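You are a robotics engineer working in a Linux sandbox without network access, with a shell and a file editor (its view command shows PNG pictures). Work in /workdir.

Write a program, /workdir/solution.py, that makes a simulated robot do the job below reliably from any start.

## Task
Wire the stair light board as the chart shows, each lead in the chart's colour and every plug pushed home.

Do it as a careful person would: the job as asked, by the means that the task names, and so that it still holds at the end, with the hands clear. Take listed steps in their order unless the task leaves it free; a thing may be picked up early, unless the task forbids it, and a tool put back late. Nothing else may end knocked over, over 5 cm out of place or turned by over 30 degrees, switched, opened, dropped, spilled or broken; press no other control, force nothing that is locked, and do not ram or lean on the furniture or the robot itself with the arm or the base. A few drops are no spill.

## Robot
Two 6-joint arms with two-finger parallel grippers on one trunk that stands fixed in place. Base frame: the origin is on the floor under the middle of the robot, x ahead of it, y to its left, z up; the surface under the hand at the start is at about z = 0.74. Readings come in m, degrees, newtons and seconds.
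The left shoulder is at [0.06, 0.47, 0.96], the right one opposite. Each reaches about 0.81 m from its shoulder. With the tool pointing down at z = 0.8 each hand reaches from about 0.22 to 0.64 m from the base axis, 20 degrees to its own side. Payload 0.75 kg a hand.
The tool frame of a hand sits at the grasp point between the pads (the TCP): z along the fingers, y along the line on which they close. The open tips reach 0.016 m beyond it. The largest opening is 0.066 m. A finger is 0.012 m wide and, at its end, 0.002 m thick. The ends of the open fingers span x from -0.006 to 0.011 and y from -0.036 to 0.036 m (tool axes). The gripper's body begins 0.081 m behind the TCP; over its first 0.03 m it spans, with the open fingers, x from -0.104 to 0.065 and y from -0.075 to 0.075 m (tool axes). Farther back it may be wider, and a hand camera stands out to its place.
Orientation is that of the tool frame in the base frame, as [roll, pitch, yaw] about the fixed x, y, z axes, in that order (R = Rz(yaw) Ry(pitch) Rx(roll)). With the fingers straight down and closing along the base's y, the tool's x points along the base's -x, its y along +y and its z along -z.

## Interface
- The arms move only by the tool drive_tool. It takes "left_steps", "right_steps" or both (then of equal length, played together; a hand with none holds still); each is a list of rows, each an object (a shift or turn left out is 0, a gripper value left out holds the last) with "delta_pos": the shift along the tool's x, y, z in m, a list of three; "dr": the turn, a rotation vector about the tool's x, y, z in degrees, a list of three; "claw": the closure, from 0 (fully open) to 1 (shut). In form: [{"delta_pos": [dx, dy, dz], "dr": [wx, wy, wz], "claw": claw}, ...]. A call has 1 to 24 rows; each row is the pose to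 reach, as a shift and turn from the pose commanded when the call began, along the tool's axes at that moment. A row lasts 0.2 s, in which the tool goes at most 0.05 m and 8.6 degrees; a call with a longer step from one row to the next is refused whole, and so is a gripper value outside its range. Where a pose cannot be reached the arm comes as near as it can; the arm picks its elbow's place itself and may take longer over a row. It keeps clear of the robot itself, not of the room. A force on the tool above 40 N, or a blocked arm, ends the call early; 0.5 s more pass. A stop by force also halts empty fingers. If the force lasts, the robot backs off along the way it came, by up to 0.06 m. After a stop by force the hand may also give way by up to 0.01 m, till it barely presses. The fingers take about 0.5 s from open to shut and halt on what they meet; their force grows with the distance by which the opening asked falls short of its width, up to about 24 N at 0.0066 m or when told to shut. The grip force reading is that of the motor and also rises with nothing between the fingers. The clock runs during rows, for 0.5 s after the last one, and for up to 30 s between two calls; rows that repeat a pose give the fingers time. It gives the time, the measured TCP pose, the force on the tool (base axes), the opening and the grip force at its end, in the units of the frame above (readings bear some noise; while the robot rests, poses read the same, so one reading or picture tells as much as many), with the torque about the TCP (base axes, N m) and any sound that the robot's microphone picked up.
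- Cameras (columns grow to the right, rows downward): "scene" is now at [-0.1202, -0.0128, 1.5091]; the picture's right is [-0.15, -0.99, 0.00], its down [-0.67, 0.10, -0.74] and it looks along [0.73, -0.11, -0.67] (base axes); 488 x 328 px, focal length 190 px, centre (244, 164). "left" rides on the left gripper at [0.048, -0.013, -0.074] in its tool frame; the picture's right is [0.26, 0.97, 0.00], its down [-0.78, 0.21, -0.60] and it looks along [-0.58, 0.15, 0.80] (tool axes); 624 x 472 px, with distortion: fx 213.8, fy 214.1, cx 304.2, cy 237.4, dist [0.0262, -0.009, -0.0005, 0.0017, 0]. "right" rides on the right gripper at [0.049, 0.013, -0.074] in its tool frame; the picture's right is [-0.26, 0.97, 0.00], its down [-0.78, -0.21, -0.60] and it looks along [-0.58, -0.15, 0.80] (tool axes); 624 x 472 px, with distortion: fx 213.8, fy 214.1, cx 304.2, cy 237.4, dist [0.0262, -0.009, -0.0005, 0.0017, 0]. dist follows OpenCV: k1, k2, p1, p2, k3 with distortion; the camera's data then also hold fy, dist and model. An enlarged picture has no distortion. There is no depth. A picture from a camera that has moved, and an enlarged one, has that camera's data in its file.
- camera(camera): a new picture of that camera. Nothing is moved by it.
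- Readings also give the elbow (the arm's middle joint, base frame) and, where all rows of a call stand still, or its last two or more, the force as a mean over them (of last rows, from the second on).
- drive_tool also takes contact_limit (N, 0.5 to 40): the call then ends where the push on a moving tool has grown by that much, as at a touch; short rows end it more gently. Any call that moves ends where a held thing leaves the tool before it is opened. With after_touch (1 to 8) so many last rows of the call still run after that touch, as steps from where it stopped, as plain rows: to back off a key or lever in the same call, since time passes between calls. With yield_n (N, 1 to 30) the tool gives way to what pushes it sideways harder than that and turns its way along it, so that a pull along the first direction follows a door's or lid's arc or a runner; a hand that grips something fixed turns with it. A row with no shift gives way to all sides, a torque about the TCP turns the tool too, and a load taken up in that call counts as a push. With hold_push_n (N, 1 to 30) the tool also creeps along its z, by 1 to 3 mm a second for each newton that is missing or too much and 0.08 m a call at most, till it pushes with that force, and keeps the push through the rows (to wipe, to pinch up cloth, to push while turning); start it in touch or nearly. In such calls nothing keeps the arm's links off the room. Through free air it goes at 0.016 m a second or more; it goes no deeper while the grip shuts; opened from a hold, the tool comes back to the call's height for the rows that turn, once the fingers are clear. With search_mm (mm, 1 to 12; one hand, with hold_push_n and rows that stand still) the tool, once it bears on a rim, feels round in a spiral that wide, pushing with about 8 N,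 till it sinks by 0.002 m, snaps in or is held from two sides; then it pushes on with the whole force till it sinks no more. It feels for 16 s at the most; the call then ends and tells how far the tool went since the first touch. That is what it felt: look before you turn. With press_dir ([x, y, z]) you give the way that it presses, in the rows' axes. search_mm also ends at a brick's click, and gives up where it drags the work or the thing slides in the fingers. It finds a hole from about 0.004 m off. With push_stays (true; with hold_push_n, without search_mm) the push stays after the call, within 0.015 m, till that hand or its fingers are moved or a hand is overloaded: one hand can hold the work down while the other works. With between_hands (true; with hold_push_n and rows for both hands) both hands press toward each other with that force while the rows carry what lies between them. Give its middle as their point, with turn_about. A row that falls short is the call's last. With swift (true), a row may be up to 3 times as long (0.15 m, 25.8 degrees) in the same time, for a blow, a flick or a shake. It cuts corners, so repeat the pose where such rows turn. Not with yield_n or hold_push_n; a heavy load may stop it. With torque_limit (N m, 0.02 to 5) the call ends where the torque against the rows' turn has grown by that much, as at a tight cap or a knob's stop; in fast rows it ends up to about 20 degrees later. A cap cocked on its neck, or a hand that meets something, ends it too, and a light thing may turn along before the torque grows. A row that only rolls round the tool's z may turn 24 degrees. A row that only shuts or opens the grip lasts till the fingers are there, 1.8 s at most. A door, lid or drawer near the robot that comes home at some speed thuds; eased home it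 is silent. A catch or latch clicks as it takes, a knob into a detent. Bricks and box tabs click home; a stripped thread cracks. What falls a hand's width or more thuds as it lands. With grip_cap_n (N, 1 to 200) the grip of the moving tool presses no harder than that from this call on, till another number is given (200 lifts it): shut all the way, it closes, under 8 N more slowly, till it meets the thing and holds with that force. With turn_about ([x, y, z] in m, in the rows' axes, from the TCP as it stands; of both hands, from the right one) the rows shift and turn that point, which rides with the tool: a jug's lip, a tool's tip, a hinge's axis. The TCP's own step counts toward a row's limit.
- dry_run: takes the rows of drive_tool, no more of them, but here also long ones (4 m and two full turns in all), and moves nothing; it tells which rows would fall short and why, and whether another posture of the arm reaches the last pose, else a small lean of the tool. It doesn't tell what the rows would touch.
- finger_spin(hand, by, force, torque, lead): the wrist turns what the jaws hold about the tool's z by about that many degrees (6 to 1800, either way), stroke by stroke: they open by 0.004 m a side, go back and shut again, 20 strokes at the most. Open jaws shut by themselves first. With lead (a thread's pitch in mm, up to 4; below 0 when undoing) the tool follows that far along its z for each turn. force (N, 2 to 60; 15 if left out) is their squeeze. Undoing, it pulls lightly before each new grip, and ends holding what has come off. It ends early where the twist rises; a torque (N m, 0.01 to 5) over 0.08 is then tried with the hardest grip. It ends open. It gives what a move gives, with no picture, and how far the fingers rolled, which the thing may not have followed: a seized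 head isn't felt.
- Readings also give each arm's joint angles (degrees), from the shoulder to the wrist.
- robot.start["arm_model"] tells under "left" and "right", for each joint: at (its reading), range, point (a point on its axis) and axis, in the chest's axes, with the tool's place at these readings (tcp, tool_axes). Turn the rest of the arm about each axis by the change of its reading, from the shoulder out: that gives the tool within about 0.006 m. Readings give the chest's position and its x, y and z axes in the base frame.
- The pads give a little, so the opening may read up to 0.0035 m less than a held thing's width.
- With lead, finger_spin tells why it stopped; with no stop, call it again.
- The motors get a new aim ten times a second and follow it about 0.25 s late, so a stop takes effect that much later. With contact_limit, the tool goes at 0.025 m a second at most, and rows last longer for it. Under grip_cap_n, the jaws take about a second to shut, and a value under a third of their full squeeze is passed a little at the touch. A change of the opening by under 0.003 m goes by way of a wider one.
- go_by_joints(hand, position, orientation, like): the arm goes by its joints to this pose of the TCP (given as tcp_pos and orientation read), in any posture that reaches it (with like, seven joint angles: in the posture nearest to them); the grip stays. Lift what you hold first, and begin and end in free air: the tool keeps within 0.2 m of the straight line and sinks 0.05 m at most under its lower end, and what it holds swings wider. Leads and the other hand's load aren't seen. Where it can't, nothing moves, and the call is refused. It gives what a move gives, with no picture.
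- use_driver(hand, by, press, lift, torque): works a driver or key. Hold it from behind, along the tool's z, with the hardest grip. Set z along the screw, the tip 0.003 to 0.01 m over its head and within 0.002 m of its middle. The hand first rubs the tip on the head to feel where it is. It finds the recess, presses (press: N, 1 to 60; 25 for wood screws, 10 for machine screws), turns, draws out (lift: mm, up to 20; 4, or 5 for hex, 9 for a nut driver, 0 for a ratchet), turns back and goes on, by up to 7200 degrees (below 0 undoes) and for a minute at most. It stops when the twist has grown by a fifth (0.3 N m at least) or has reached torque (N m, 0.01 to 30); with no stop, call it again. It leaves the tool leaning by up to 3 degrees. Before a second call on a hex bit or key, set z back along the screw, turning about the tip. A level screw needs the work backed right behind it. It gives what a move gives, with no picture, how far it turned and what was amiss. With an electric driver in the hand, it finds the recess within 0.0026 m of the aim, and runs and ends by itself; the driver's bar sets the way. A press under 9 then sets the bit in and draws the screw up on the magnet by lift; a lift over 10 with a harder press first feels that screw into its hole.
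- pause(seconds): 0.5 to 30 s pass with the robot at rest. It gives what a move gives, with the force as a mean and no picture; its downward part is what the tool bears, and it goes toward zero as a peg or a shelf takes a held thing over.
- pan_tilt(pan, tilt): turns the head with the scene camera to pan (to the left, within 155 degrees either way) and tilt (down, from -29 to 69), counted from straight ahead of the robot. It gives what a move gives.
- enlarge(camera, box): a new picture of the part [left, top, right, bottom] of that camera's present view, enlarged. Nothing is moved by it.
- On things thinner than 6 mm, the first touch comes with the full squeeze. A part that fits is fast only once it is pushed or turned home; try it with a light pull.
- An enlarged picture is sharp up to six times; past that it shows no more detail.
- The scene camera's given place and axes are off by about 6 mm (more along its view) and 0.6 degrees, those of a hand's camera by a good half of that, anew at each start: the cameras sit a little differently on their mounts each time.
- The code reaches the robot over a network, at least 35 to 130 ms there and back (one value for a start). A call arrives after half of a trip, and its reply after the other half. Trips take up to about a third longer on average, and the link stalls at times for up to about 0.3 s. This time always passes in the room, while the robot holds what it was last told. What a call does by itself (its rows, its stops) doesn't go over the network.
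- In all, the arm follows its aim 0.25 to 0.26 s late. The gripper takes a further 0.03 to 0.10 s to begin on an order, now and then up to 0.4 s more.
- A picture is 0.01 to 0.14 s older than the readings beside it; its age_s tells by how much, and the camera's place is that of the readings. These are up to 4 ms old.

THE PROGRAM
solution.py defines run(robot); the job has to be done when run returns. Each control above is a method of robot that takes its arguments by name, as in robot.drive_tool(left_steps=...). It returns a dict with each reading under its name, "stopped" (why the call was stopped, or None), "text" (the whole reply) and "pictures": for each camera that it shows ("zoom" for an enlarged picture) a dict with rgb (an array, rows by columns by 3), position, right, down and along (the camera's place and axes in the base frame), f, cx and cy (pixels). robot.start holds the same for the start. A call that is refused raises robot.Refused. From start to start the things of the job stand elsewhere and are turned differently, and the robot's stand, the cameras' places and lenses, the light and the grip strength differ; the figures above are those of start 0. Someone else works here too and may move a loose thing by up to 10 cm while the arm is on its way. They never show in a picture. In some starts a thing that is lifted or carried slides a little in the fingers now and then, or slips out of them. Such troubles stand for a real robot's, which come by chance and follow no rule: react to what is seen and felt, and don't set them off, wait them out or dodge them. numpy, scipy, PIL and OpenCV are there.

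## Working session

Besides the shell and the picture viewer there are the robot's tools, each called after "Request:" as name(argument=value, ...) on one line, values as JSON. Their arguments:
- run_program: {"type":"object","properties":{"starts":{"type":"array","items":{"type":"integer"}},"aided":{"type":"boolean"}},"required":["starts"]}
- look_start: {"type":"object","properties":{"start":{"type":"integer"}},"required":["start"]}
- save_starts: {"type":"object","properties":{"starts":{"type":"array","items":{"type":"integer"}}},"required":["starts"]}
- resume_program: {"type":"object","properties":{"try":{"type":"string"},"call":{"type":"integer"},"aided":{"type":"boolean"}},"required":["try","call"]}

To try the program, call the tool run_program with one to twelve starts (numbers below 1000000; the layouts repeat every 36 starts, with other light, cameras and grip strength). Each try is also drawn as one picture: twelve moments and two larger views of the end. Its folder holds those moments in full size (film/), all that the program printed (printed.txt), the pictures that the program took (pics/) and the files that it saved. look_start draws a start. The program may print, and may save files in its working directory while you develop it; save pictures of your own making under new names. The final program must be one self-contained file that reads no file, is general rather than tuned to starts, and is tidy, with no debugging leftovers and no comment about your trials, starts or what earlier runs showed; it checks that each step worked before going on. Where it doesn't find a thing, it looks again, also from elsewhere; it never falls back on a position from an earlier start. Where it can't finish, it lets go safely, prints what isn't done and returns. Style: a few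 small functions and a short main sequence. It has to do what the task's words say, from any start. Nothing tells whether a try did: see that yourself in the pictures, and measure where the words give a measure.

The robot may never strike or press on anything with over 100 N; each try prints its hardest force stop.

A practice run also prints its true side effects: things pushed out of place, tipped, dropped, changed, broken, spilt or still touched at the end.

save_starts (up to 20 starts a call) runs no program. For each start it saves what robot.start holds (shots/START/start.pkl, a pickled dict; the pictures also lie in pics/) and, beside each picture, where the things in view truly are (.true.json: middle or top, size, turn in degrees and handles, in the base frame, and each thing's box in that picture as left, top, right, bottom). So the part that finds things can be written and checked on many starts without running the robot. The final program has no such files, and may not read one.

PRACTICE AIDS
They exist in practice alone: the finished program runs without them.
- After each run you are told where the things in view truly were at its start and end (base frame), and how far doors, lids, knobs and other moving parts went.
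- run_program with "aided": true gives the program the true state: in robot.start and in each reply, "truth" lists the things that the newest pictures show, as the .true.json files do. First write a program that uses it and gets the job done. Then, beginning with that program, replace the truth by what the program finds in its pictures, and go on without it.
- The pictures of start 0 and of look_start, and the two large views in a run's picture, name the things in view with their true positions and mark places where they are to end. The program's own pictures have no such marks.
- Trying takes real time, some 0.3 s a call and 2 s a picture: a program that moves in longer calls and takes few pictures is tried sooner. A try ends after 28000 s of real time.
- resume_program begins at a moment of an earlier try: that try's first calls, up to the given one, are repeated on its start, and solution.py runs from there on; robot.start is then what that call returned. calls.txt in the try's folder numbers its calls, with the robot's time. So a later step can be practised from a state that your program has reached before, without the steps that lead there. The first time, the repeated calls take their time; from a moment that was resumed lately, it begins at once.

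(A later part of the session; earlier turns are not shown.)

```bash
cd /workdir && cat src/d_scene.py
```

```text
# ---------------------------------------------------------------- the chart

EASY_REACH = 0.36
CHART_CORNERS = np.array([[-0.203, -0.137, 0], [0.203, -0.137, 0], [0.203, 0.157, 0], [-0.203, 0.157, 0]])


class Wire(NamedTuple):
    colour: str
    ends: tuple

    @property
    def middle(self):
        return np.mean([SOCKETS[end] for end in self.ends], axis=0)

    @property
    def side(self):
        """At the board's left side -1, at its right side 1, else 0."""
        return np.sign(self.middle[0]) * (abs(self.middle[0]) > 0.1)


def trace_wires(view, chart):
    """The coloured lines of the chart, each with the sockets that it joins."""
    step = 0.0007
    flat, places = view.flatten(chart, BOARD_HALF, step)
    columns, rows = np.round((SOCKET_POINTS - places[0, 0])[:, :2] / step).astype(int).T
    wires = []
    for colour in COLOURS:
        drawn = cv2.morphologyEx(vivid(flat) * tends_to(flat, colour), cv2.MORPH_CLOSE, disc(0.006 / step))
        lines = cv2.connectedComponents(drawn)[1][rows, columns]
        wires += [Wire(colour, tuple(name for name, line in zip(SOCKETS, lines) if line == label))
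                  for label in set(lines) - {0}]
    return wires


def urgency(board, wire):
    """Wires at the board's sides can wait; of the others, those that are hard to reach go in first."""
    return not wire.side, abs(apply(board, wire.middle)[0] - EASY_REACH)


def read_chart(rig, board):
    """The wires to be laid, in their order, and the corners of the chart's sheet."""
    for behind, margin in itertools.product((0.3, 0.36, 0.24), (0.26, 0.36)):
        middle = np.array([board[0, 3] + behind, board[1, 3], 0.88])
        view = rig.overview(middle, margin)
        for yaw in np.radians([-90, -80, -100, -70, -110]):
            sight = sight_sockets(view, frame(middle, about(2, yaw) @ about(0, 1.12)), coloured_dots, 0.22)
            wires = trace_wires(view, sight[0]) if sight else []
            if len(wires) == len(SOCKETS) // 2 and all(len(wire.ends) == 2 for wire in wires):
                eye = view.pose[:3, 3]
                rays = apply(sight[0], CHART_CORNERS) - eye
                wires.sort(key=lambda wire: urgency(board, wire), reverse=True)
                return wires, eye + rays * (TABLE_Z - eye[2]) / rays[:2, 2].mean()
    raise Trouble('the chart could not be read')


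# ---------------------------------------------------------------- the table

# What stands on the board: middle, half size and height, with room to spare over the rockers.
SWITCHES = [((x, 0.071), (0.026, 0.023), 0.006) for x in (-0.13, 0.13)]
ROCKERS = [((x, 0.071), (0.009, 0.015), 0.018) for x in (-0.13, 0.13)]
FUSE, LAMP = ((-0.142, -0.09), (0.023, 0.011), 0.012), ((0.146, -0.088), (0.019, 0.019), 0.018)
STAND_EDGE, STAND_Z = 0.19, 0.835
CELL, MAP_CORNER, MAP_CELLS = 0.002, np.array([-0.1, -0.9]), np.array([600, 900])


def box_corners(middle, half, height):
    return np.array(list(itertools.product(*[(m - h, m + h) for m, h in zip(middle, half)], (0, height))))


def cells(points):
    return np.clip(np.round((points[..., :2] - MAP_CORNER) / CELL).astype(np.int32), 0, MAP_CELLS - 1)


def height_map(solids):
    """The heights over the table of solids, each given by its points, a margin and its top."""
    heights = np.full(MAP_CELLS, TABLE_Z, np.float32)
    for points, margin, top in sorted(solids, key=lambda solid: solid[2]):
        hull = cv2.convexHull(np.ascontiguousarray(cells(np.array(points))[:, ::-1]))
        cv2.fillConvexPoly(heights, hull, float(top))
        cv2.polylines(heights, [hull], True, float(top), max(1, round(2 * margin / CELL)))
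    return heights


def height_at(heights, points):
    return heights[tuple(np.moveaxis(cells(points), -1, 0))]


def cable_map(points):
    """The heights of cables, given by points on them, with their loops filled in."""
    heights = np.full(MAP_CELLS, TABLE_Z, np.float32)
    np.maximum.at(heights, tuple(cells(points).T), points[:, 2])
    return cv2.morphologyEx(cv2.dilate(heights, disc(0.01 / CELL)), cv2.MORPH_CLOSE, disc(0.04 / CELL))


class Obstacles(NamedTuple):
    """Height maps: of what the hand must not touch, of what it had better keep away from, and of the cables."""
    hard: np.ndarray
    soft: np.ndarray
    cables: np.ndarray


class Scene:
    """What is known of the table: the board, the chart, the plugs in their sockets and the loose ones."""

    def __init__(self, board, wires, chart):
        self.board, self.face, self.wires, self.chart = board, None, wires, chart
        self.tried, self.standing, self.home, self.loose = set(), set(), set(), []
        self.cables = cable_map(np.zeros((0, 3)))
        self.strangers, self.trying = {}, (None, None)
        self.setbacks, self.layings, self.fetches = [], 0, 0

    def without(self, plugs):
        """The scene as it will be when these loose plugs are gone."""
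        scene = copy.copy(self)
        scene.loose = [(colour, plug) for colour, plug in self.loose if not any(plug is gone for gone in plugs)]
        return scene

    def socket(self, name):
        return apply(self.board, SOCKETS[name])

    def seated(self, name):
        return Plug(self.socket(name) + BODY / 2 * UP, -UP)

    def anchor(self, wire):
        """The end of a wire that is already plugged in, if there is one."""
        return next((end for end in wire.ends if end in self.home), None)

    def lying(self, colour):
        return [plug for its_colour, plug in self.loose if its_colour == colour]

    def half_done(self):
        return any(len(self.standing.intersection(wire.ends)) == 1 for wire in self.wires)

    def usable(self, wire):
        """The loose plugs for a wire; the last lead within reach of a wire at the board's side is left for that."""
        plugs = self.lying(wire.colour)
        across = np.array([apply(inv(self.board), plug.middle)[0] for plug in plugs])
        free = np.ones(len(plugs), bool)
        for other in self.wires:
            handy = other.side * across > -0.15
            if other.colour == wire.colour and other.side and other != wire and not self.anchor(other):
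                free &= ~handy | (handy.sum() > 2)
        return list(itertools.compress(plugs, free)) or plugs

    def strays(self, wire):
        """The plugs of a lead for this wire that has come to lie on the board."""
        return [plug for plug in self.usable(wire) if plug.middle[2] > BOARD_Z and not self.half_done()]

    def floor(self, point):
        """The height of what a plug would lie on at this point."""
        local = apply(inv(self.board), point)[:2]
        return max((self.board[2, 3] + height for middle, half, height in (((0, 0), BOARD_HALF, 0), *SWITCHES)
                    if np.all(np.abs(local - middle) < half)), default=TABLE_Z)

    def near_edge(self):
        """How near to the robot a plug may be laid: clear of the stand, and hardly before the board's front."""
        return max(STAND_EDGE + 0.07, self.board[0, 3] - BOARD_HALF[1] - 0.04)

    def obstacles(self, taken, also=()):
        """What is in the way of a hand that takes this plug; the sockets named besides count as filled."""
        face = self.board[2, 3]
        hard = [(apply(self.board, box_corners((0, 0), BOARD_HALF, 0)), 0.001, face),
                (box_corners((STAND_EDGE - 0.2, 0), (0.2, 1), 0), 0.005, STAND_Z + 0.012 * stands(taken))]
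        spare = 0.003 * (taken.middle[2] < face + 0.009)
        hard += [(apply(self.board, box_corners(*part)), 0.001, face + part[2] + spare)
                 for part in (*SWITCHES, *ROCKERS, FUSE, LAMP)]
        hard += [(edge, 0.025, edge[0][2] + 0.06) for edge in np.linspace(self.chart[:2], self.chart[:1:-1], 8)]
        filled = {name for name in (*self.standing, *also) if norm(self.seated(name).middle - taken.middle) > 0.011}
        hard += [([self.socket(name)] * 2, RADIUS + 0.002, face + 0.045) for name in filled]
        soft = [(points, margin + 0.01, top + 0.008 * (top > face)) for points, margin, top in hard]
        soft += [([self.socket(name)] * 2, 0.018, face + 0.085) for name in filled]
        for wire in self.wires:
            ends = [self.socket(end) for end in wire.ends if end in filled]
            if len(ends) == 1 and not stands(taken):
                soft += [([ends[0], ends[0] + part * (taken.middle - ends[0])], 0.008, face + height)
                         for part, height in ((0.35, 0.085), (0.5, 0.06), (0.65, 0.035))]
        others = [plug for _, plug in self.loose if norm(plug.middle - taken.middle) > 0.011]
        lying = [([plug.middle - 0.018 * plug.way, plug.middle + 0.012 * plug.way], RADIUS, plug.middle[2] + RADIUS)
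                 for plug in others]
        return Obstacles(height_map(hard + lying), height_map(soft + lying), self.cables)

    def lookalikes(self):
        """Coloured things that are no loose plugs, each by the points round it."""
        return ([self.chart] + [apply(self.board, box_corners(*part)) for part in (FUSE, LAMP)]
                + [self.socket(name) + box_corners((0, 0), (0.007, 0.007), 0.034) for name in self.standing])


def loose_plugs(view, scene, colour):
    """The plugs of a colour that lie in this picture: the thick parts of what has that colour."""
    mask = colour_mask(cv2.resize(view.rgb, None, fx=2, fy=2, interpolation=cv2.INTER_LINEAR), colour)
    for points in scene.lookalikes():
        if apply(inv(view.pose), points)[:, 2].min() > 0.02:
            cv2.fillConvexPoly(mask, cv2.convexHull(np.round(2 * view.project(points)).astype(np.int32)), 0)
    mask = cv2.morphologyEx(mask, cv2.MORPH_CLOSE, disc(3))
    pixels = np.argwhere(mask)[:, ::-1]
    sizes = apply(inv(view.pose), view.on_level(pixels / 2 - 0.25, (TABLE_Z + BOARD_Z) / 2))[:, 2] / view.f / 2
    thick = np.zeros_like(mask)
    thick[mask > 0] = cv2.distanceTransform(mask, cv2.DIST_L2, 5)[mask > 0] * sizes > 0.0042
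    count, labels = cv2.connectedComponents(thick)
    plugs = []
    for label in range(1, count):
        pixels = np.argwhere(labels == label)[:, ::-1] / 2 - 0.25
        floor = max(scene.floor(view.on_level(pixels.mean(axis=0), z + RADIUS)) for z in (scene.board[2, 3], TABLE_Z))
        points = view.on_level(pixels, floor + RADIUS)
        middle = points.mean(axis=0)
        way = np.linalg.eigh((points - middle).T @ (points - middle))[1][:, 2]
        ends = view.project(middle + np.array([-1, 1])[:, None, None] * np.linspace(0.019, 0.03, 12)[:, None] * way)
        if 0.012 < np.ptp(points @ way) < 0.04 and view.shows(ends).all():
            behind, before = view.sample(2 * ends + 0.5, mask).mean(axis=1)
            plugs.append(Plug(middle, way if behind >= before else -way))
    return plugs


def add_loose(view, scene):
    for colour in COLOURS:
        scene.loose += [(colour, plug) for plug in loose_plugs(view, scene, colour)
                        if all(norm(known.middle - plug.middle) > 0.011 for known in scene.lying(colour))]


def face_picture(view, board, margin=0.0, step=0.001):
    """The board's face, or what lies at its place, as if seen from straight above."""
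    return cv2.GaussianBlur(view.flatten(board, BOARD_HALF + margin, step)[0].max(axis=2), (0, 0), 0.0015 / step)


def follow_board(view, scene):
    """The board's pose, from where the picture shows its face."""
    board = scene.board
    for margin, yaws in ((0.12, range(-24, 25, 3)), (0.008, np.arange(-2, 2.1, 0.25))):
        matches = []
        for yaw in np.radians(yaws):
            turned = board @ nudge([0, 0, 0, 0, 0, yaw])
            scores = cv2.matchTemplate(face_picture(view, turned, margin), scene.face, cv2.TM_CCOEFF_NORMED)
            _, score, _, (column, row) = cv2.minMaxLoc(scores)
            matches.append((score, turned @ nudge([column / 1000 - margin, row / 1000 - margin, 0, 0, 0, 0])))
        score, board = max(matches, key=lambda match: match[0])
    moved = norm(apply(board, SOCKET_POINTS) - apply(scene.board, SOCKET_POINTS), axis=1).max()
    note('board', round(score, 2), mm(moved), 'MOVED' * bool(score > 0.4 and moved > 0.003))
    return board if score > 0.4 and moved > 0.003 else scene.board


def look_round(rig, scene):
    """The room over the board as the head and the two parked hands see it."""
    corners = apply(scene.board, box_corners((0, 0), (0.25, 0.19), 0.14))
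    return [rig.overview(corners, 0), *(arm.look(corners, 0) for arm in rig.arms.values())]


def find_cables(views, board):
    """Map the cables that arch over the board: they rise from it where all the views have the same colour."""
    points = apply(board, np.stack(np.mgrid[-0.25:0.25:0.003, -0.19:0.19:0.003, 0.024:0.14:0.003], -1))
    found = []
    for colour in COLOURS:
        parts = ndimage.label(cable_voxels(views, colour, points, 0.004), np.ones((3, 3, 3)))[0]
        found.append(points[np.isin(parts, np.setdiff1d(parts[..., 0], 0))])
    return cable_map(np.concatenate(found))


def toppled_strand(rig, scene):
    """A place before the stand on a loop of cable that has toppled against it; or None."""
    views = look_round(rig, scene)
    points = np.stack(np.mgrid[-0.01:0.027:0.002, -0.2:0.2:0.002, 0.02:0.1:0.002], -1)
    points += [STAND_EDGE, *scene.board[1:3, 3]]
    for colour in COLOURS:
        at_stand = cable_voxels(views[1:], colour, points[:8], 0.002)
        strands = points[-2:][cable_voxels(views, colour, points[-2:], 0.0025)]
        note('loop', colour, at_stand.sum(), len(strands), len(strands) and (strands.min(0), strands.max(0)))
        if at_stand.sum() > 30 and len(strands):
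            return strands[strands[:, 2].argmax()]
    return None


def check_sockets(views, scene):
    """Of the sockets to which a plug was brought, note those that most of the views show filled, or bare."""
    for colour, ends in scene.wires:
        for end in ends:
            body = scene.socket(end) + np.outer(np.linspace(0.008, 0.028, 12), UP)
            seen = np.concatenate([view.sample(view.project(body)[None]) for view in views])
            if np.median(colour_mask(seen, colour).mean(axis=1)) > 0.8:
                scene.standing.add(end)
            elif np.median(((seen.max(axis=2) > 90) > vivid(seen)).mean(axis=1)) > 0.5:
                scene.standing.discard(end)
    scene.standing &= scene.tried
    scene.home &= scene.standing


def survey(rig, scene):
    """Look the table over: has the board moved, do the plugs still stand, and where do loose ones lie?"""
    views = [rig.overview(box_corners((0.5, y), (0.27, 0.27), 0) + TABLE_Z * UP, 0.01)
             for y in scene.board[1, 3] + np.array([0, 0.44, -0.44])]
    if scene.face is None:
        scene.face = face_picture(views[0], scene.board)
    scene.board = follow_board(views[0], scene)
    around = look_round(rig, scene)
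    check_sockets(around, scene)
    if not scene.half_done():
        scene.cables = find_cables(around, scene.board)
    scene.loose = []
    for view in views:
        add_loose(view, scene)
```

Request:
run_program(starts=[318,337,338,339,341,342,343,344,345,346,347,350], aided=true)

```text
start 318: the program ran to its end; ended at 765 s after 617 calls; force stops 0; side effects: none; picture: runs/044_start318/film.png
truly, at the start (base frame, m): red lead middle [0.576, 0.153, 0.743]; red plug middle [0.522, 0.191, 0.746], turned -120.0 degrees; red plug middle [0.5, 0.155, 0.746], turned -121.0 degrees; red lead middle [0.375, -0.35, 0.748]; red plug middle [0.291, -0.347, 0.746], turned -74.0 degrees; red plug middle [0.303, -0.388, 0.746], turned -74.0 degrees; yellow lead middle [0.47, 0.228, 0.743]; yellow plug middle [0.387, 0.222, 0.746], turned -71.0 degrees; yellow plug middle [0.401, 0.182, 0.746], turned -71.0 degrees; yellow lead middle [0.468, -0.382, 0.743]; yellow plug middle [0.4, -0.334, 0.746], turned -111.0 degrees; yellow plug middle [0.385, -0.373, 0.746], turned -111.0 degrees; red lead middle [0.563, 0.328, 0.743]; red plug middle [0.49, 0.37, 0.746], turned -106.0 degrees; blue lead middle [0.496, -0.481, 0.743]; blue plug middle [0.413, -0.492, 0.746], turned -68.0 degrees
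truly, at the end (base frame, m): red lead middle [0.453, 0.075, 0.851]; red plug middle [0.466, 0.065, 0.789], turned -132.0 degrees; red plug middle [0.4, 0.088, 0.789], turned -113.0 degrees; red lead middle [0.417, -0.195, 0.856]; red plug middle [0.386, -0.212, 0.789], turned 177.0 degrees; red plug middle [0.454, -0.195, 0.789], turned -97.0 degrees; yellow lead middle [0.565, -0.069, 0.838]; yellow plug middle [0.533, -0.011, 0.789], turned -141.0 degrees; yellow plug middle [0.528, -0.126, 0.789], turned -27.0 degrees; yellow lead middle [0.515, -0.065, 0.844]; yellow plug middle [0.485, -0.008, 0.789], turned -97.0 degrees; yellow plug middle [0.48, -0.124, 0.788], turned -41.0 degrees; red lead middle [0.381, -0.023, 0.827]; red plug middle [0.351, -0.038, 0.789], turned -127.0 degrees; red plug middle [0.355, 0.035, 0.789], turned -82.0 degrees; blue lead middle [0.366, -0.114, 0.855]
All the leads are plugged home.
0 troubles 617 calls 1560 s

start 337: the program ran to its end; ended at 898 s after 727 calls; force stops 2, the hardest at 40 N; side effects: none; picture: runs/044_start337/film.png
truly, at the start (base frame, m): red lead middle [0.506, 0.23, 0.746]; red plug middle [0.428, 0.265, 0.746], turned -94.0 degrees; red plug middle [0.425, 0.223, 0.746], turned -94.0 degrees; red lead middle [0.51, -0.324, 0.743]; red plug middle [0.428, -0.343, 0.746], turned -62.0 degrees; red plug middle [0.448, -0.38, 0.746], turned -62.0 degrees; yellow lead middle [0.593, 0.3, 0.743]; yellow plug middle [0.51, 0.299, 0.746], turned -75.0 degrees; yellow plug middle [0.521, 0.259, 0.746], turned -75.0 degrees; yellow lead middle [0.645, -0.273, 0.743]; yellow plug middle [0.567, -0.244, 0.746], turned -96.0 degrees; yellow plug middle [0.563, -0.286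, 0.746], turned -96.0 degrees; red lead middle [0.507, 0.411, 0.743]; red plug middle [0.425, 0.428, 0.746], turned -87.0 degrees; red plug middle [0.427, 0.386, 0.746], turned -87.0 degrees; blue lead middle [0.614, -0.404, 0.743]
truly, at the end (base frame, m): red lead middle [0.464, 0.112, 0.866]; red plug middle [0.42, 0.125, 0.789], turned -128.0 degrees; red plug middle [0.489, 0.113, 0.789], turned -23.0 degrees; red lead middle [0.488, -0.132, 0.856]; red plug middle [0.454, -0.173, 0.788], turned -75.0 degrees; red plug middle [0.519, -0.146, 0.788], turned 10.0 degrees; yellow lead middle [0.607, -0.004, 0.836]; yellow plug middle [0.567, 0.049, 0.789], turned -152.0 degrees; yellow plug middle [0.58, -0.066, 0.789], turned -33.0 degrees; yellow lead middle [0.553, -0.01, 0.852]; yellow plug middle [0.519, 0.044, 0.789], turned -158.0 degrees; yellow plug middle [0.532, -0.072, 0.789], turned -46.0 degrees; red lead middle [0.388, 0.038, 0.861]; red plug middle [0.392, -0.007, 0.789], turned -120.0 degrees; red plug middle [0.384, 0.065, 0.789], turned -21.0 degrees; blue lead middle [0.405, -0.08, 0.865]
red lead: the red plug was not made out over its socket
All the leads are plugged home.
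1 troubles 727 calls 1676 s

start 338: the program ran to its end; ended at 810 s after 647 calls; force stops 0; side effects: none; picture: runs/044_start338/film.png
truly, at the start (base frame, m): red lead middle [0.526, 0.249, 0.743]; red plug middle [0.442, 0.248, 0.746], turned -75.0 degrees; red plug middle [0.453, 0.208, 0.746], turned -75.0 degrees; red lead middle [0.35, -0.297, 0.743]; red plug middle [0.267, -0.307, 0.746], turned -69.0 degrees; red plug middle [0.282, -0.346, 0.746], turned -69.0 degrees; yellow lead middle [0.414, 0.283, 0.743]; yellow plug middle [0.343, 0.323, 0.746], turned -110.0 degrees; yellow plug middle [0.329, 0.284, 0.746], turned -110.0 degrees; yellow lead middle [0.489, -0.224, 0.743]; yellow plug middle [0.408, -0.243, 0.746], turned -62.0 degrees; yellow plug middle [0.428, -0.28, 0.746], turned -62.0 degrees; red lead middle [0.45, 0.409, 0.743]; red plug middle [0.379, 0.455, 0.746], turned -108.0 degrees; red plug middle [0.366, 0.415, 0.746], turned -108.0 degrees; blue lead middle [0.528, -0.427, 0.743]
truly, at the end (base frame, m): red lead middle [0.376, 0.091, 0.852]; red plug middle [0.398, 0.113, 0.788], turned -127.0 degrees; red plug middle [0.33, 0.128, 0.789], turned -127.0 degrees; red lead middle [0.373, -0.144, 0.853]; red plug middle [0.351, -0.17, 0.789], turned -175.0 degrees; red plug middle [0.416, -0.146, 0.789], turned -56.0 degrees; yellow lead middle [0.51, -0.008, 0.84]; yellow plug middle [0.473, 0.047, 0.789], turned -143.0 degrees; yellow plug middle [0.481, -0.069, 0.789], turned -3.0 degrees; yellow lead middle [0.464, -0.011, 0.84]; yellow plug middle [0.425, 0.043, 0.789], turned -163.0 degrees; yellow plug middle [0.433, -0.073, 0.789], turned -35.0 degrees; red lead middle [0.26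, 0.03, 0.814]; red plug middle [0.296, -0.002, 0.788], turned -27.0 degrees; red plug middle [0.291, 0.071, 0.789], turned 174.0 degrees; blue lead middle [0.327, -0.074, 0.849]
blue lead: the plug in supply N did not go home
All the leads are plugged home.
1 troubles 647 calls 1574 s

start 339: the program ran to its end; ended at 840 s after 653 calls; force stops 0; side effects: none; picture: runs/044_start339/film.png
truly, at the start (base frame, m): red lead middle [0.338, 0.311, 0.743]; red plug middle [0.262, 0.346, 0.746], turned -100.0 degrees; red lead middle [0.329, -0.251, 0.743]; red plug middle [0.259, -0.209, 0.746], turned -110.0 degrees; red plug middle [0.244, -0.248, 0.746], turned -110.0 degrees; yellow lead middle [0.529, 0.419, 0.743]; yellow plug middle [0.447, 0.404, 0.746], turned -64.0 degrees; yellow plug middle [0.465, 0.367, 0.746], turned -64.0 degrees; yellow lead middle [0.416, -0.167, 0.743]; yellow plug middle [0.333, -0.166, 0.746], turned -76.0 degrees; yellow plug middle [0.343, -0.207, 0.746], turned -76.0 degrees; red lead middle [0.584, 0.484, 0.743]; red plug middle [0.501, 0.491, 0.746], turned -80.0 degrees; red plug middle [0.508, 0.45, 0.746], turned -80.0 degrees; blue lead middle [0.402, -0.314, 0.743]; blue plug middle [0.325, -0.282, 0.746], turned -97.0 degrees
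truly, at the end (base frame, m): red lead middle [0.304, 0.113, 0.811]; red plug middle [0.297, 0.107, 0.789], turned -136.0 degrees; red plug middle [0.304, 0.179, 0.789], turned -73.0 degrees; red lead middle [0.346, -0.049, 0.856]; red plug middle [0.322, -0.069, 0.789], turned -163.0 degrees; red plug middle [0.391, -0.056, 0.789], turned -45.0 degrees; yellow lead middle [0.461, 0.068, 0.838]; yellow plug middle [0.432, 0.129, 0.789], turned -142.0 degrees; yellow plug middle [0.42, 0.014, 0.789], turned -15.0 degrees; yellow lead middle [0.509, 0.062, 0.833]; yellow plug middle [0.48, 0.124, 0.789], turned -154.0 degrees; yellow plug middle [0.468, 0.009, 0.789], turned -39.0 degrees; red lead middle [0.39, 0.18, 0.844]; red plug middle [0.417, 0.203, 0.789], turned -128.0 degrees; red plug middle [0.353, 0.23, 0.788], turned -139.0 degrees; blue lead middle [0.261, 0.028, 0.828]
All the leads are plugged home.
0 troubles 653 calls 1578 s

start 341: the program ran to its end; ended at 802 s after 665 calls; force stops 0; side effects: none; picture: runs/044_start341/film.png
truly, at the start (base frame, m): red lead middle [0.55, 0.315, 0.743]; red plug middle [0.474, 0.351, 0.746], turned -101.0 degrees; red plug middle [0.466, 0.31, 0.746], turned -101.0 degrees; red lead middle [0.676, -0.248, 0.743]; red plug middle [0.598, -0.216, 0.746], turned -98.0 degrees; yellow lead middle [0.645, 0.396, 0.743]; yellow plug middle [0.566, 0.424, 0.746], turned -94.0 degrees; yellow plug middle [0.563, 0.382, 0.746], turned -94.0 degrees; yellow lead middle [0.539, -0.19, 0.743]; yellow plug middle [0.458, -0.17, 0.746], turned -90.0 degrees; yellow plug middle [0.458, -0.212, 0.746], turned -90.0 degrees; red lead middle [0.48, 0.444, 0.743]; red plug middle [0.416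, 0.497, 0.746], turned -115.0 degrees; red plug middle [0.398, 0.459, 0.746], turned -115.0 degrees; blue lead middle [0.511, -0.348, 0.743]; blue plug middle [0.427, -0.352, 0.746], turned -73.0 degrees
truly, at the end (base frame, m): red lead middle [0.552, 0.221, 0.814]; red plug middle [0.559, 0.218, 0.789], turned -122.0 degrees; red plug middle [0.493, 0.242, 0.788], turned 54.0 degrees; red lead middle [0.522, -0.06, 0.864]; red plug middle [0.545, -0.042, 0.789], turned -173.0 degrees; red plug middle [0.476, -0.058, 0.789], turned -52.0 degrees; yellow lead middle [0.655, 0.081, 0.843]; yellow plug middle [0.625, 0.142, 0.789], turned -142.0 degrees; yellow plug middle [0.619, 0.026, 0.789], turned -34.0 degrees; yellow lead middle [0.607, 0.085, 0.842]; yellow plug middle [0.577, 0.145, 0.789], turned -148.0 degrees; yellow plug middle [0.571, 0.029, 0.789], turned -39.0 degrees; red lead middle [0.449, 0.146, 0.865]; red plug middle [0.443, 0.116, 0.789], turned 142.0 degrees; red plug middle [0.447, 0.189, 0.789], turned -122.0 degrees; blue lead middle [0.475, 0.05, 0.83]
yellow lead: the yellow plug has slipped in the fingers
yellow lead: the yellow plug is not where it was seen
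All the leads are plugged home.
2 troubles 665 calls 1571 s

start 342: the program ran to its end; ended at 740 s after 581 calls; force stops 0; side effects: none; picture: runs/044_start342/film.png
truly, at the start (base frame, m): red lead middle [0.345, 0.357, 0.743]; red plug middle [0.261, 0.339, 0.746], turned -57.0 degrees; red plug middle [0.284, 0.304, 0.746], turned -57.0 degrees; red lead middle [0.401, -0.255, 0.743]; red plug middle [0.32, -0.235, 0.746], turned -89.0 degrees; red plug middle [0.32, -0.277, 0.746], turned -89.0 degrees; yellow lead middle [0.464, 0.436, 0.743]; yellow plug middle [0.38, 0.433, 0.746], turned -73.0 degrees; yellow plug middle [0.392, 0.393, 0.746], turned -73.0 degrees; yellow lead middle [0.525, -0.13, 0.743]; yellow plug middle [0.444, -0.147, 0.746], turned -63.0 degrees; yellow plug middle [0.462, -0.185, 0.746], turned -63.0 degrees; red lead middle [0.323, 0.463, 0.743]; red plug middle [0.239, 0.47, 0.746], turned -80.0 degrees; red plug middle [0.246, 0.428, 0.746], turned -80.0 degrees; blue lead middle [0.408, -0.41, 0.743]
truly, at the end (base frame, m): red lead middle [0.315, 0.103, 0.835]; red plug middle [0.289, 0.165, 0.789], turned -165.0 degrees; red plug middle [0.289, 0.092, 0.789], turned -162.0 degrees; red lead middle [0.377, -0.079, 0.865]; red plug middle [0.399, -0.06, 0.789], turned -162.0 degrees; red plug middle [0.332, -0.08, 0.789], turned -59.0 degrees; yellow lead middle [0.454, 0.069, 0.839]; yellow plug middle [0.421, 0.129, 0.789], turned -147.0 degrees; yellow plug middle [0.421, 0.012, 0.788], turned 8.0 degrees; yellow lead middle [0.501, 0.071, 0.846]; yellow plug middle [0.469, 0.128, 0.789], turned -164.0 degrees; yellow plug middle [0.469, 0.012, 0.789], turned -36.0 degrees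; red lead middle [0.37, 0.191, 0.857]; red plug middle [0.332, 0.22, 0.789], turned -180.0 degrees; red plug middle [0.398, 0.2, 0.789], turned -137.0 degrees; blue lead middle [0.259, 0.011, 0.832]
All the leads are plugged home.
0 troubles 581 calls 1452 s

start 343: the program ran to its end; ended at 884 s after 710 calls; force stops 0; side effects: none; picture: runs/044_start343/film.png
truly, at the start (base frame, m): red lead middle [0.335, 0.311, 0.743]; red plug middle [0.26, 0.349, 0.746], turned -102.0 degrees; red plug middle [0.251, 0.308, 0.746], turned -102.0 degrees; red lead middle [0.376, -0.23, 0.743]; red plug middle [0.292, -0.219, 0.746], turned -83.0 degrees; red plug middle [0.298, -0.26, 0.746], turned -83.0 degrees; yellow lead middle [0.334, 0.47, 0.743]; yellow plug middle [0.254, 0.447, 0.746], turned -59.0 degrees; yellow plug middle [0.275, 0.411, 0.746], turned -60.0 degrees; yellow lead middle [0.485, -0.153, 0.743]; yellow plug middle [0.407, -0.124, 0.746], turned -95.0 degrees; yellow plug middle [0.403, -0.166, 0.746], turned -95.0 degrees; red lead middle [0.501, 0.53, 0.743]; red plug middle [0.419, 0.512, 0.746], turned -63.0 degrees; red plug middle [0.438, 0.475, 0.746], turned -63.0 degrees; blue plug middle [0.462, -0.38, 0.746], turned -116.0 degrees
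truly, at the end (base frame, m): red lead middle [0.258, 0.154, 0.86]; red plug middle [0.266, 0.112, 0.789], turned -102.0 degrees; red plug middle [0.263, 0.185, 0.789], turned -12.0 degrees; red lead middle [0.323, -0.043, 0.83]; red plug middle [0.315, -0.058, 0.789], turned -154.0 degrees; red plug middle [0.381, -0.036, 0.789], turned -41.0 degrees; yellow lead middle [0.391, 0.086, 0.859]; yellow plug middle [0.401, 0.037, 0.789], turned 170.0 degrees; yellow plug middle [0.396, 0.152, 0.789], turned -150.0 degrees; yellow lead middle [0.481, 0.097, 0.832]; yellow plug middle [0.444, 0.154, 0.789], turned -158.0 degrees; yellow plug middle [0.449, 0.038, 0.789], turned -13.0 degrees; red lead middle [0.327, 0.209, 0.849]; red plug middle [0.372, 0.224, 0.789], turned -115.0 degrees; red plug middle [0.304, 0.241, 0.789], turned -40.0 degrees; blue lead middle [0.273, 0.029, 0.859]
red lead: the red plug has slipped in the fingers
blue lead: the fingers did not get round the plug
All the leads are plugged home.
2 troubles 710 calls 1665 s

start 344: the program ran to its end; ended at 824 s after 680 calls; force stops 0; side effects: none; picture: runs/044_start344/film.png
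truly, at the start (base frame, m): red lead middle [0.374, 0.296, 0.743]; red plug middle [0.29, 0.3, 0.746], turned -78.0 degrees; red plug middle [0.299, 0.259, 0.746], turned -78.0 degrees; red lead middle [0.356, -0.18, 0.743]; red plug middle [0.273, -0.195, 0.746], turned -65.0 degrees; red plug middle [0.291, -0.233, 0.746], turned -65.0 degrees; yellow lead middle [0.457, 0.351, 0.743]; yellow plug middle [0.379, 0.38, 0.746], turned -96.0 degrees; yellow plug middle [0.374, 0.339, 0.746], turned -96.0 degrees; yellow lead middle [0.532, -0.208, 0.743]; yellow plug middle [0.454, -0.178, 0.746], turned -96.0 degrees; red lead middle [0.458, 0.43, 0.743]; red plug middle [0.389, 0.478, 0.746], turned -110.0 degrees; red plug middle [0.375, 0.438, 0.746], turned -110.0 degrees; blue lead middle [0.423, -0.383, 0.743]; blue plug middle [0.34, -0.37, 0.746], turned -85.0 degrees
truly, at the end (base frame, m): red lead middle [0.227, 0.097, 0.858]; red plug middle [0.239, 0.058, 0.789], turned 167.0 degrees; red plug middle [0.237, 0.131, 0.789], turned -116.0 degrees; red lead middle [0.297, -0.096, 0.804]; red plug middle [0.285, -0.113, 0.789], turned -138.0 degrees; red plug middle [0.352, -0.092, 0.789], turned -59.0 degrees; yellow lead middle [0.45, 0.039, 0.846]; yellow plug middle [0.418, 0.097, 0.789], turned -145.0 degrees; yellow plug middle [0.42, -0.019, 0.789], turned -11.0 degrees; yellow lead middle [0.394, 0.046, 0.855]; yellow plug middle [0.37, 0.096, 0.789], turned 161.0 degrees; yellow plug middle [0.372, -0.02, 0.789], turned -29.0 degrees; red lead middle [0.309, 0.175, 0.832]; red plug middle [0.279, 0.187, 0.789], turned 19.0 degrees; red plug middle [0.346, 0.168, 0.789], turned -129.0 degrees; blue lead middle [0.228, -0.025, 0.859]
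red lead: the plug in lamp L did not go home
All the leads are plugged home.
1 troubles 680 calls 1619 s

start 345: the program ran to its end; ended at 722 s after 584 calls; force stops 0; side effects: none; picture: runs/044_start345/film.png
truly, at the start (base frame, m): red lead middle [0.627, 0.099, 0.743]; red plug middle [0.562, 0.152, 0.746], turned -115.0 degrees; red plug middle [0.544, 0.114, 0.746], turned -115.0 degrees; red lead middle [0.519, -0.419, 0.743]; red plug middle [0.435, -0.418, 0.746], turned -76.0 degrees; red plug middle [0.445, -0.459, 0.746], turned -76.0 degrees; yellow lead middle [0.415, 0.141, 0.743]; yellow plug middle [0.35, 0.192, 0.746], turned -113.0 degrees; yellow plug middle [0.333, 0.154, 0.746], turned -113.0 degrees; yellow lead middle [0.423, -0.351, 0.743]; yellow plug middle [0.343, -0.326, 0.746], turned -92.0 degrees; yellow plug middle [0.341, -0.368, 0.746], turned -92.0 degrees; red lead middle [0.427, 0.281, 0.743]; red plug middle [0.357, 0.326, 0.746], turned -108.0 degrees; red plug middle [0.344, 0.286, 0.746], turned -108.0 degrees; blue lead middle [0.642, -0.503, 0.743]
truly, at the end (base frame, m): red lead middle [0.478, 0.029, 0.865]; red plug middle [0.433, 0.032, 0.789], turned -134.0 degrees; red plug middle [0.501, 0.015, 0.788], turned -11.0 degrees; red lead middle [0.509, -0.245, 0.816]; red plug middle [0.513, -0.244, 0.789], turned -62.0 degrees; red plug middle [0.447, -0.268, 0.789], turned 89.0 degrees; yellow lead middle [0.562, -0.114, 0.841]; yellow plug middle [0.526, -0.056, 0.789], turned -160.0 degrees; yellow plug middle [0.532, -0.171, 0.789], turned -30.0 degrees; yellow lead middle [0.608, -0.108, 0.846]; yellow plug middle [0.574, -0.053, 0.789], turned -110.0 degrees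; yellow plug middle [0.58, -0.169, 0.789], turned -55.0 degrees; red lead middle [0.428, -0.08, 0.833]; red plug middle [0.393, -0.025, 0.789], turned -154.0 degrees; red plug middle [0.396, -0.098, 0.789], turned -61.0 degrees; blue lead middle [0.424, -0.156, 0.846]
All the leads are plugged home.
0 troubles 584 calls 1419 s

start 346: the program ran to its end; ended at 1194 s after 873 calls; force stops 0; side effects: none; picture: runs/044_start346/film.png
truly, at the start (base frame, m): red lead middle [0.478, 0.184, 0.743]; red plug middle [0.393, 0.194, 0.746], turned -77.0 degrees; red plug middle [0.403, 0.153, 0.746], turned -77.0 degrees; red lead middle [0.378, -0.349, 0.746]; red plug middle [0.292, -0.344, 0.746], turned -66.0 degrees; red plug middle [0.308, -0.383, 0.746], turned -66.0 degrees; yellow lead middle [0.577, 0.24, 0.743]; yellow plug middle [0.495, 0.256, 0.746], turned -86.0 degrees; yellow plug middle [0.497, 0.214, 0.746], turned -86.0 degrees; yellow plug middle [0.422, -0.329, 0.746], turned -107.0 degrees; yellow plug middle [0.41, -0.369, 0.746], turned -107.0 degrees; red lead middle [0.429, 0.287, 0.743]; red plug middle [0.345, 0.282, 0.746], turned -73.0 degrees; red plug middle [0.357, 0.242, 0.746], turned -73.0 degrees; wiring board middle [0.385, -0.061, 0.767], turned -93.0 degrees
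truly, at the end (base frame, m): red lead middle [0.394, 0.081, 0.865]; red plug middle [0.347, 0.091, 0.789], turned -123.0 degrees; red plug middle [0.413, 0.067, 0.789], turned -12.0 degrees; red lead middle [0.349, -0.185, 0.84]; red plug middle [0.333, -0.209, 0.789], turned 173.0 degrees; red plug middle [0.401, -0.192, 0.789], turned -45.0 degrees; yellow lead middle [0.508, -0.067, 0.848]; yellow plug middle [0.479, -0.008, 0.789], turned -130.0 degrees; yellow plug middle [0.474, -0.123, 0.789], turned -30.0 degrees; yellow lead middle [0.462, -0.063, 0.843]; yellow plug middle [0.432, -0.005, 0.789], turned -169.0 degrees; yellow plug middle [0.426, -0.121, 0.789], turned -46.0 degrees; red lead middle [0.318, -0.008, 0.855]; red plug middle [0.298, -0.035, 0.789], turned -163.0 degrees; red plug middle [0.301, 0.037, 0.789], turned -82.0 degrees; blue lead middle [0.33, -0.113, 0.814]
blue lead: the blue plug has slipped in the fingers
red lead: the plug in supply L did not go home
All the leads are plugged home.
2 troubles 873 calls 2389 s

start 347: the program ran to its end; ended at 771 s after 591 calls; force stops 0; side effects: none; picture: runs/044_start347/film.png
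truly, at the start (base frame, m): red lead middle [0.533, 0.243, 0.743]; red plug middle [0.461, 0.285, 0.746], turned -105.0 degrees; red plug middle [0.45, 0.244, 0.746], turned -105.0 degrees; red lead middle [0.587, -0.291, 0.743]; red plug middle [0.527, -0.284, 0.746], turned -77.0 degrees; red plug middle [0.536, -0.324, 0.746], turned -78.0 degrees; yellow lead middle [0.368, 0.277, 0.743]; yellow plug middle [0.291, 0.286, 0.746], turned -91.0 degrees; yellow plug middle [0.29, 0.244, 0.746], turned -91.0 degrees; yellow lead middle [0.439, -0.274, 0.743]; yellow plug middle [0.379, -0.216, 0.746], turned -119.0 degrees; yellow plug middle [0.358, -0.252, 0.746], turned -119.0 degrees; red lead middle [0.457, 0.306, 0.743]; red plug middle [0.391, 0.332, 0.746], turned -117.0 degrees; red plug middle [0.372, 0.295, 0.746], turned -117.0 degrees; blue lead middle [0.476, -0.368, 0.743]
truly, at the end (base frame, m): red lead middle [0.393, 0.172, 0.865]; red plug middle [0.349, 0.179, 0.789], turned -131.0 degrees; red plug middle [0.414, 0.154, 0.789], turned -28.0 degrees; red lead middle [0.34, -0.119, 0.841]; red plug middle [0.392, -0.105, 0.788], turned -46.0 degrees; red plug middle [0.323, -0.12, 0.789], turned 149.0 degrees; yellow lead middle [0.459, 0.025, 0.83]; yellow plug middle [0.43, 0.08, 0.789], turned -133.0 degrees; yellow plug middle [0.42, -0.036, 0.789], turned 2.0 degrees; yellow lead middle [0.505, 0.016, 0.845]; yellow plug middle [0.478, 0.076, 0.789], turned -158.0 degrees; yellow plug middle [0.467, -0.04, 0.789], turned -37.0 degrees; red lead middle [0.335, 0.093, 0.846]; red plug middle [0.301, 0.128, 0.789], turned 178.0 degrees; red plug middle [0.295, 0.056, 0.789], turned -143.0 degrees; blue lead middle [0.259, -0.027,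 0.827]
All the leads are plugged home.
0 troubles 591 calls 1498 s

start 350: the program ran to its end; ended at 1070 s after 855 calls; force stops 2, the hardest at 40 N; side effects: none; picture: runs/044_start350/film.png
truly, at the start (base frame, m): red lead middle [0.494, 0.196, 0.743]; red plug middle [0.424, 0.241, 0.746], turned -108.0 degrees; red plug middle [0.411, 0.201, 0.746], turned -108.0 degrees; red lead middle [0.427, -0.286, 0.748]; red plug middle [0.343, -0.271, 0.746], turned -65.0 degrees; red plug middle [0.361, -0.309, 0.746], turned -65.0 degrees; yellow lead middle [0.419, 0.325, 0.743]; yellow plug middle [0.336, 0.328, 0.746], turned -77.0 degrees; yellow plug middle [0.345, 0.287, 0.746], turned -77.0 degrees; yellow lead middle [0.517, -0.32, 0.743]; yellow plug middle [0.451, -0.269, 0.746], turned -113.0 degrees; yellow plug middle [0.435, -0.308, 0.746], turned -113.0 degrees; blue lead middle [0.462, -0.376, 0.743]; blue plug middle [0.379, -0.381, 0.746], turned -72.0 degrees; blue plug middle [0.391, -0.421, 0.746], turned -72.0 degrees; wiring board middle [0.475, -0.013, 0.767], turned -90.0 degrees
truly, at the end (base frame, m): red lead middle [0.481, 0.135, 0.863]; red plug middle [0.43, 0.137, 0.788], turned -106.0 degrees; red plug middle [0.497, 0.118, 0.789], turned -35.0 degrees; red lead middle [0.455, -0.143, 0.857]; red plug middle [0.498, -0.142, 0.789], turned -27.0 degrees; red plug middle [0.431, -0.163, 0.788], turned 82.0 degrees; yellow lead middle [0.544, -0.019, 0.851]; yellow plug middle [0.519, 0.046, 0.789], turned -137.0 degrees; yellow plug middle [0.52, -0.07, 0.788], turned -63.0 degrees; yellow lead middle [0.592, -0.007, 0.842]; yellow plug middle [0.568, -0.07, 0.789], turned 17.0 degrees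; yellow plug middle [0.567, 0.046, 0.789], turned 56.0 degrees; red lead middle [0.427, 0.046, 0.826]; red plug middle [0.387, 0.082, 0.789], turned -128.0 degrees; red plug middle [0.387, 0.009, 0.788], turned 8.0 degrees; blue lead middle [0.42, -0.052, 0.837]
yellow lead: the plug in upstairs 1 did not go home
yellow lead: the yellow plug has slipped in the fingers
All the leads are plugged home.
2 troubles 855 calls 2035 s
```

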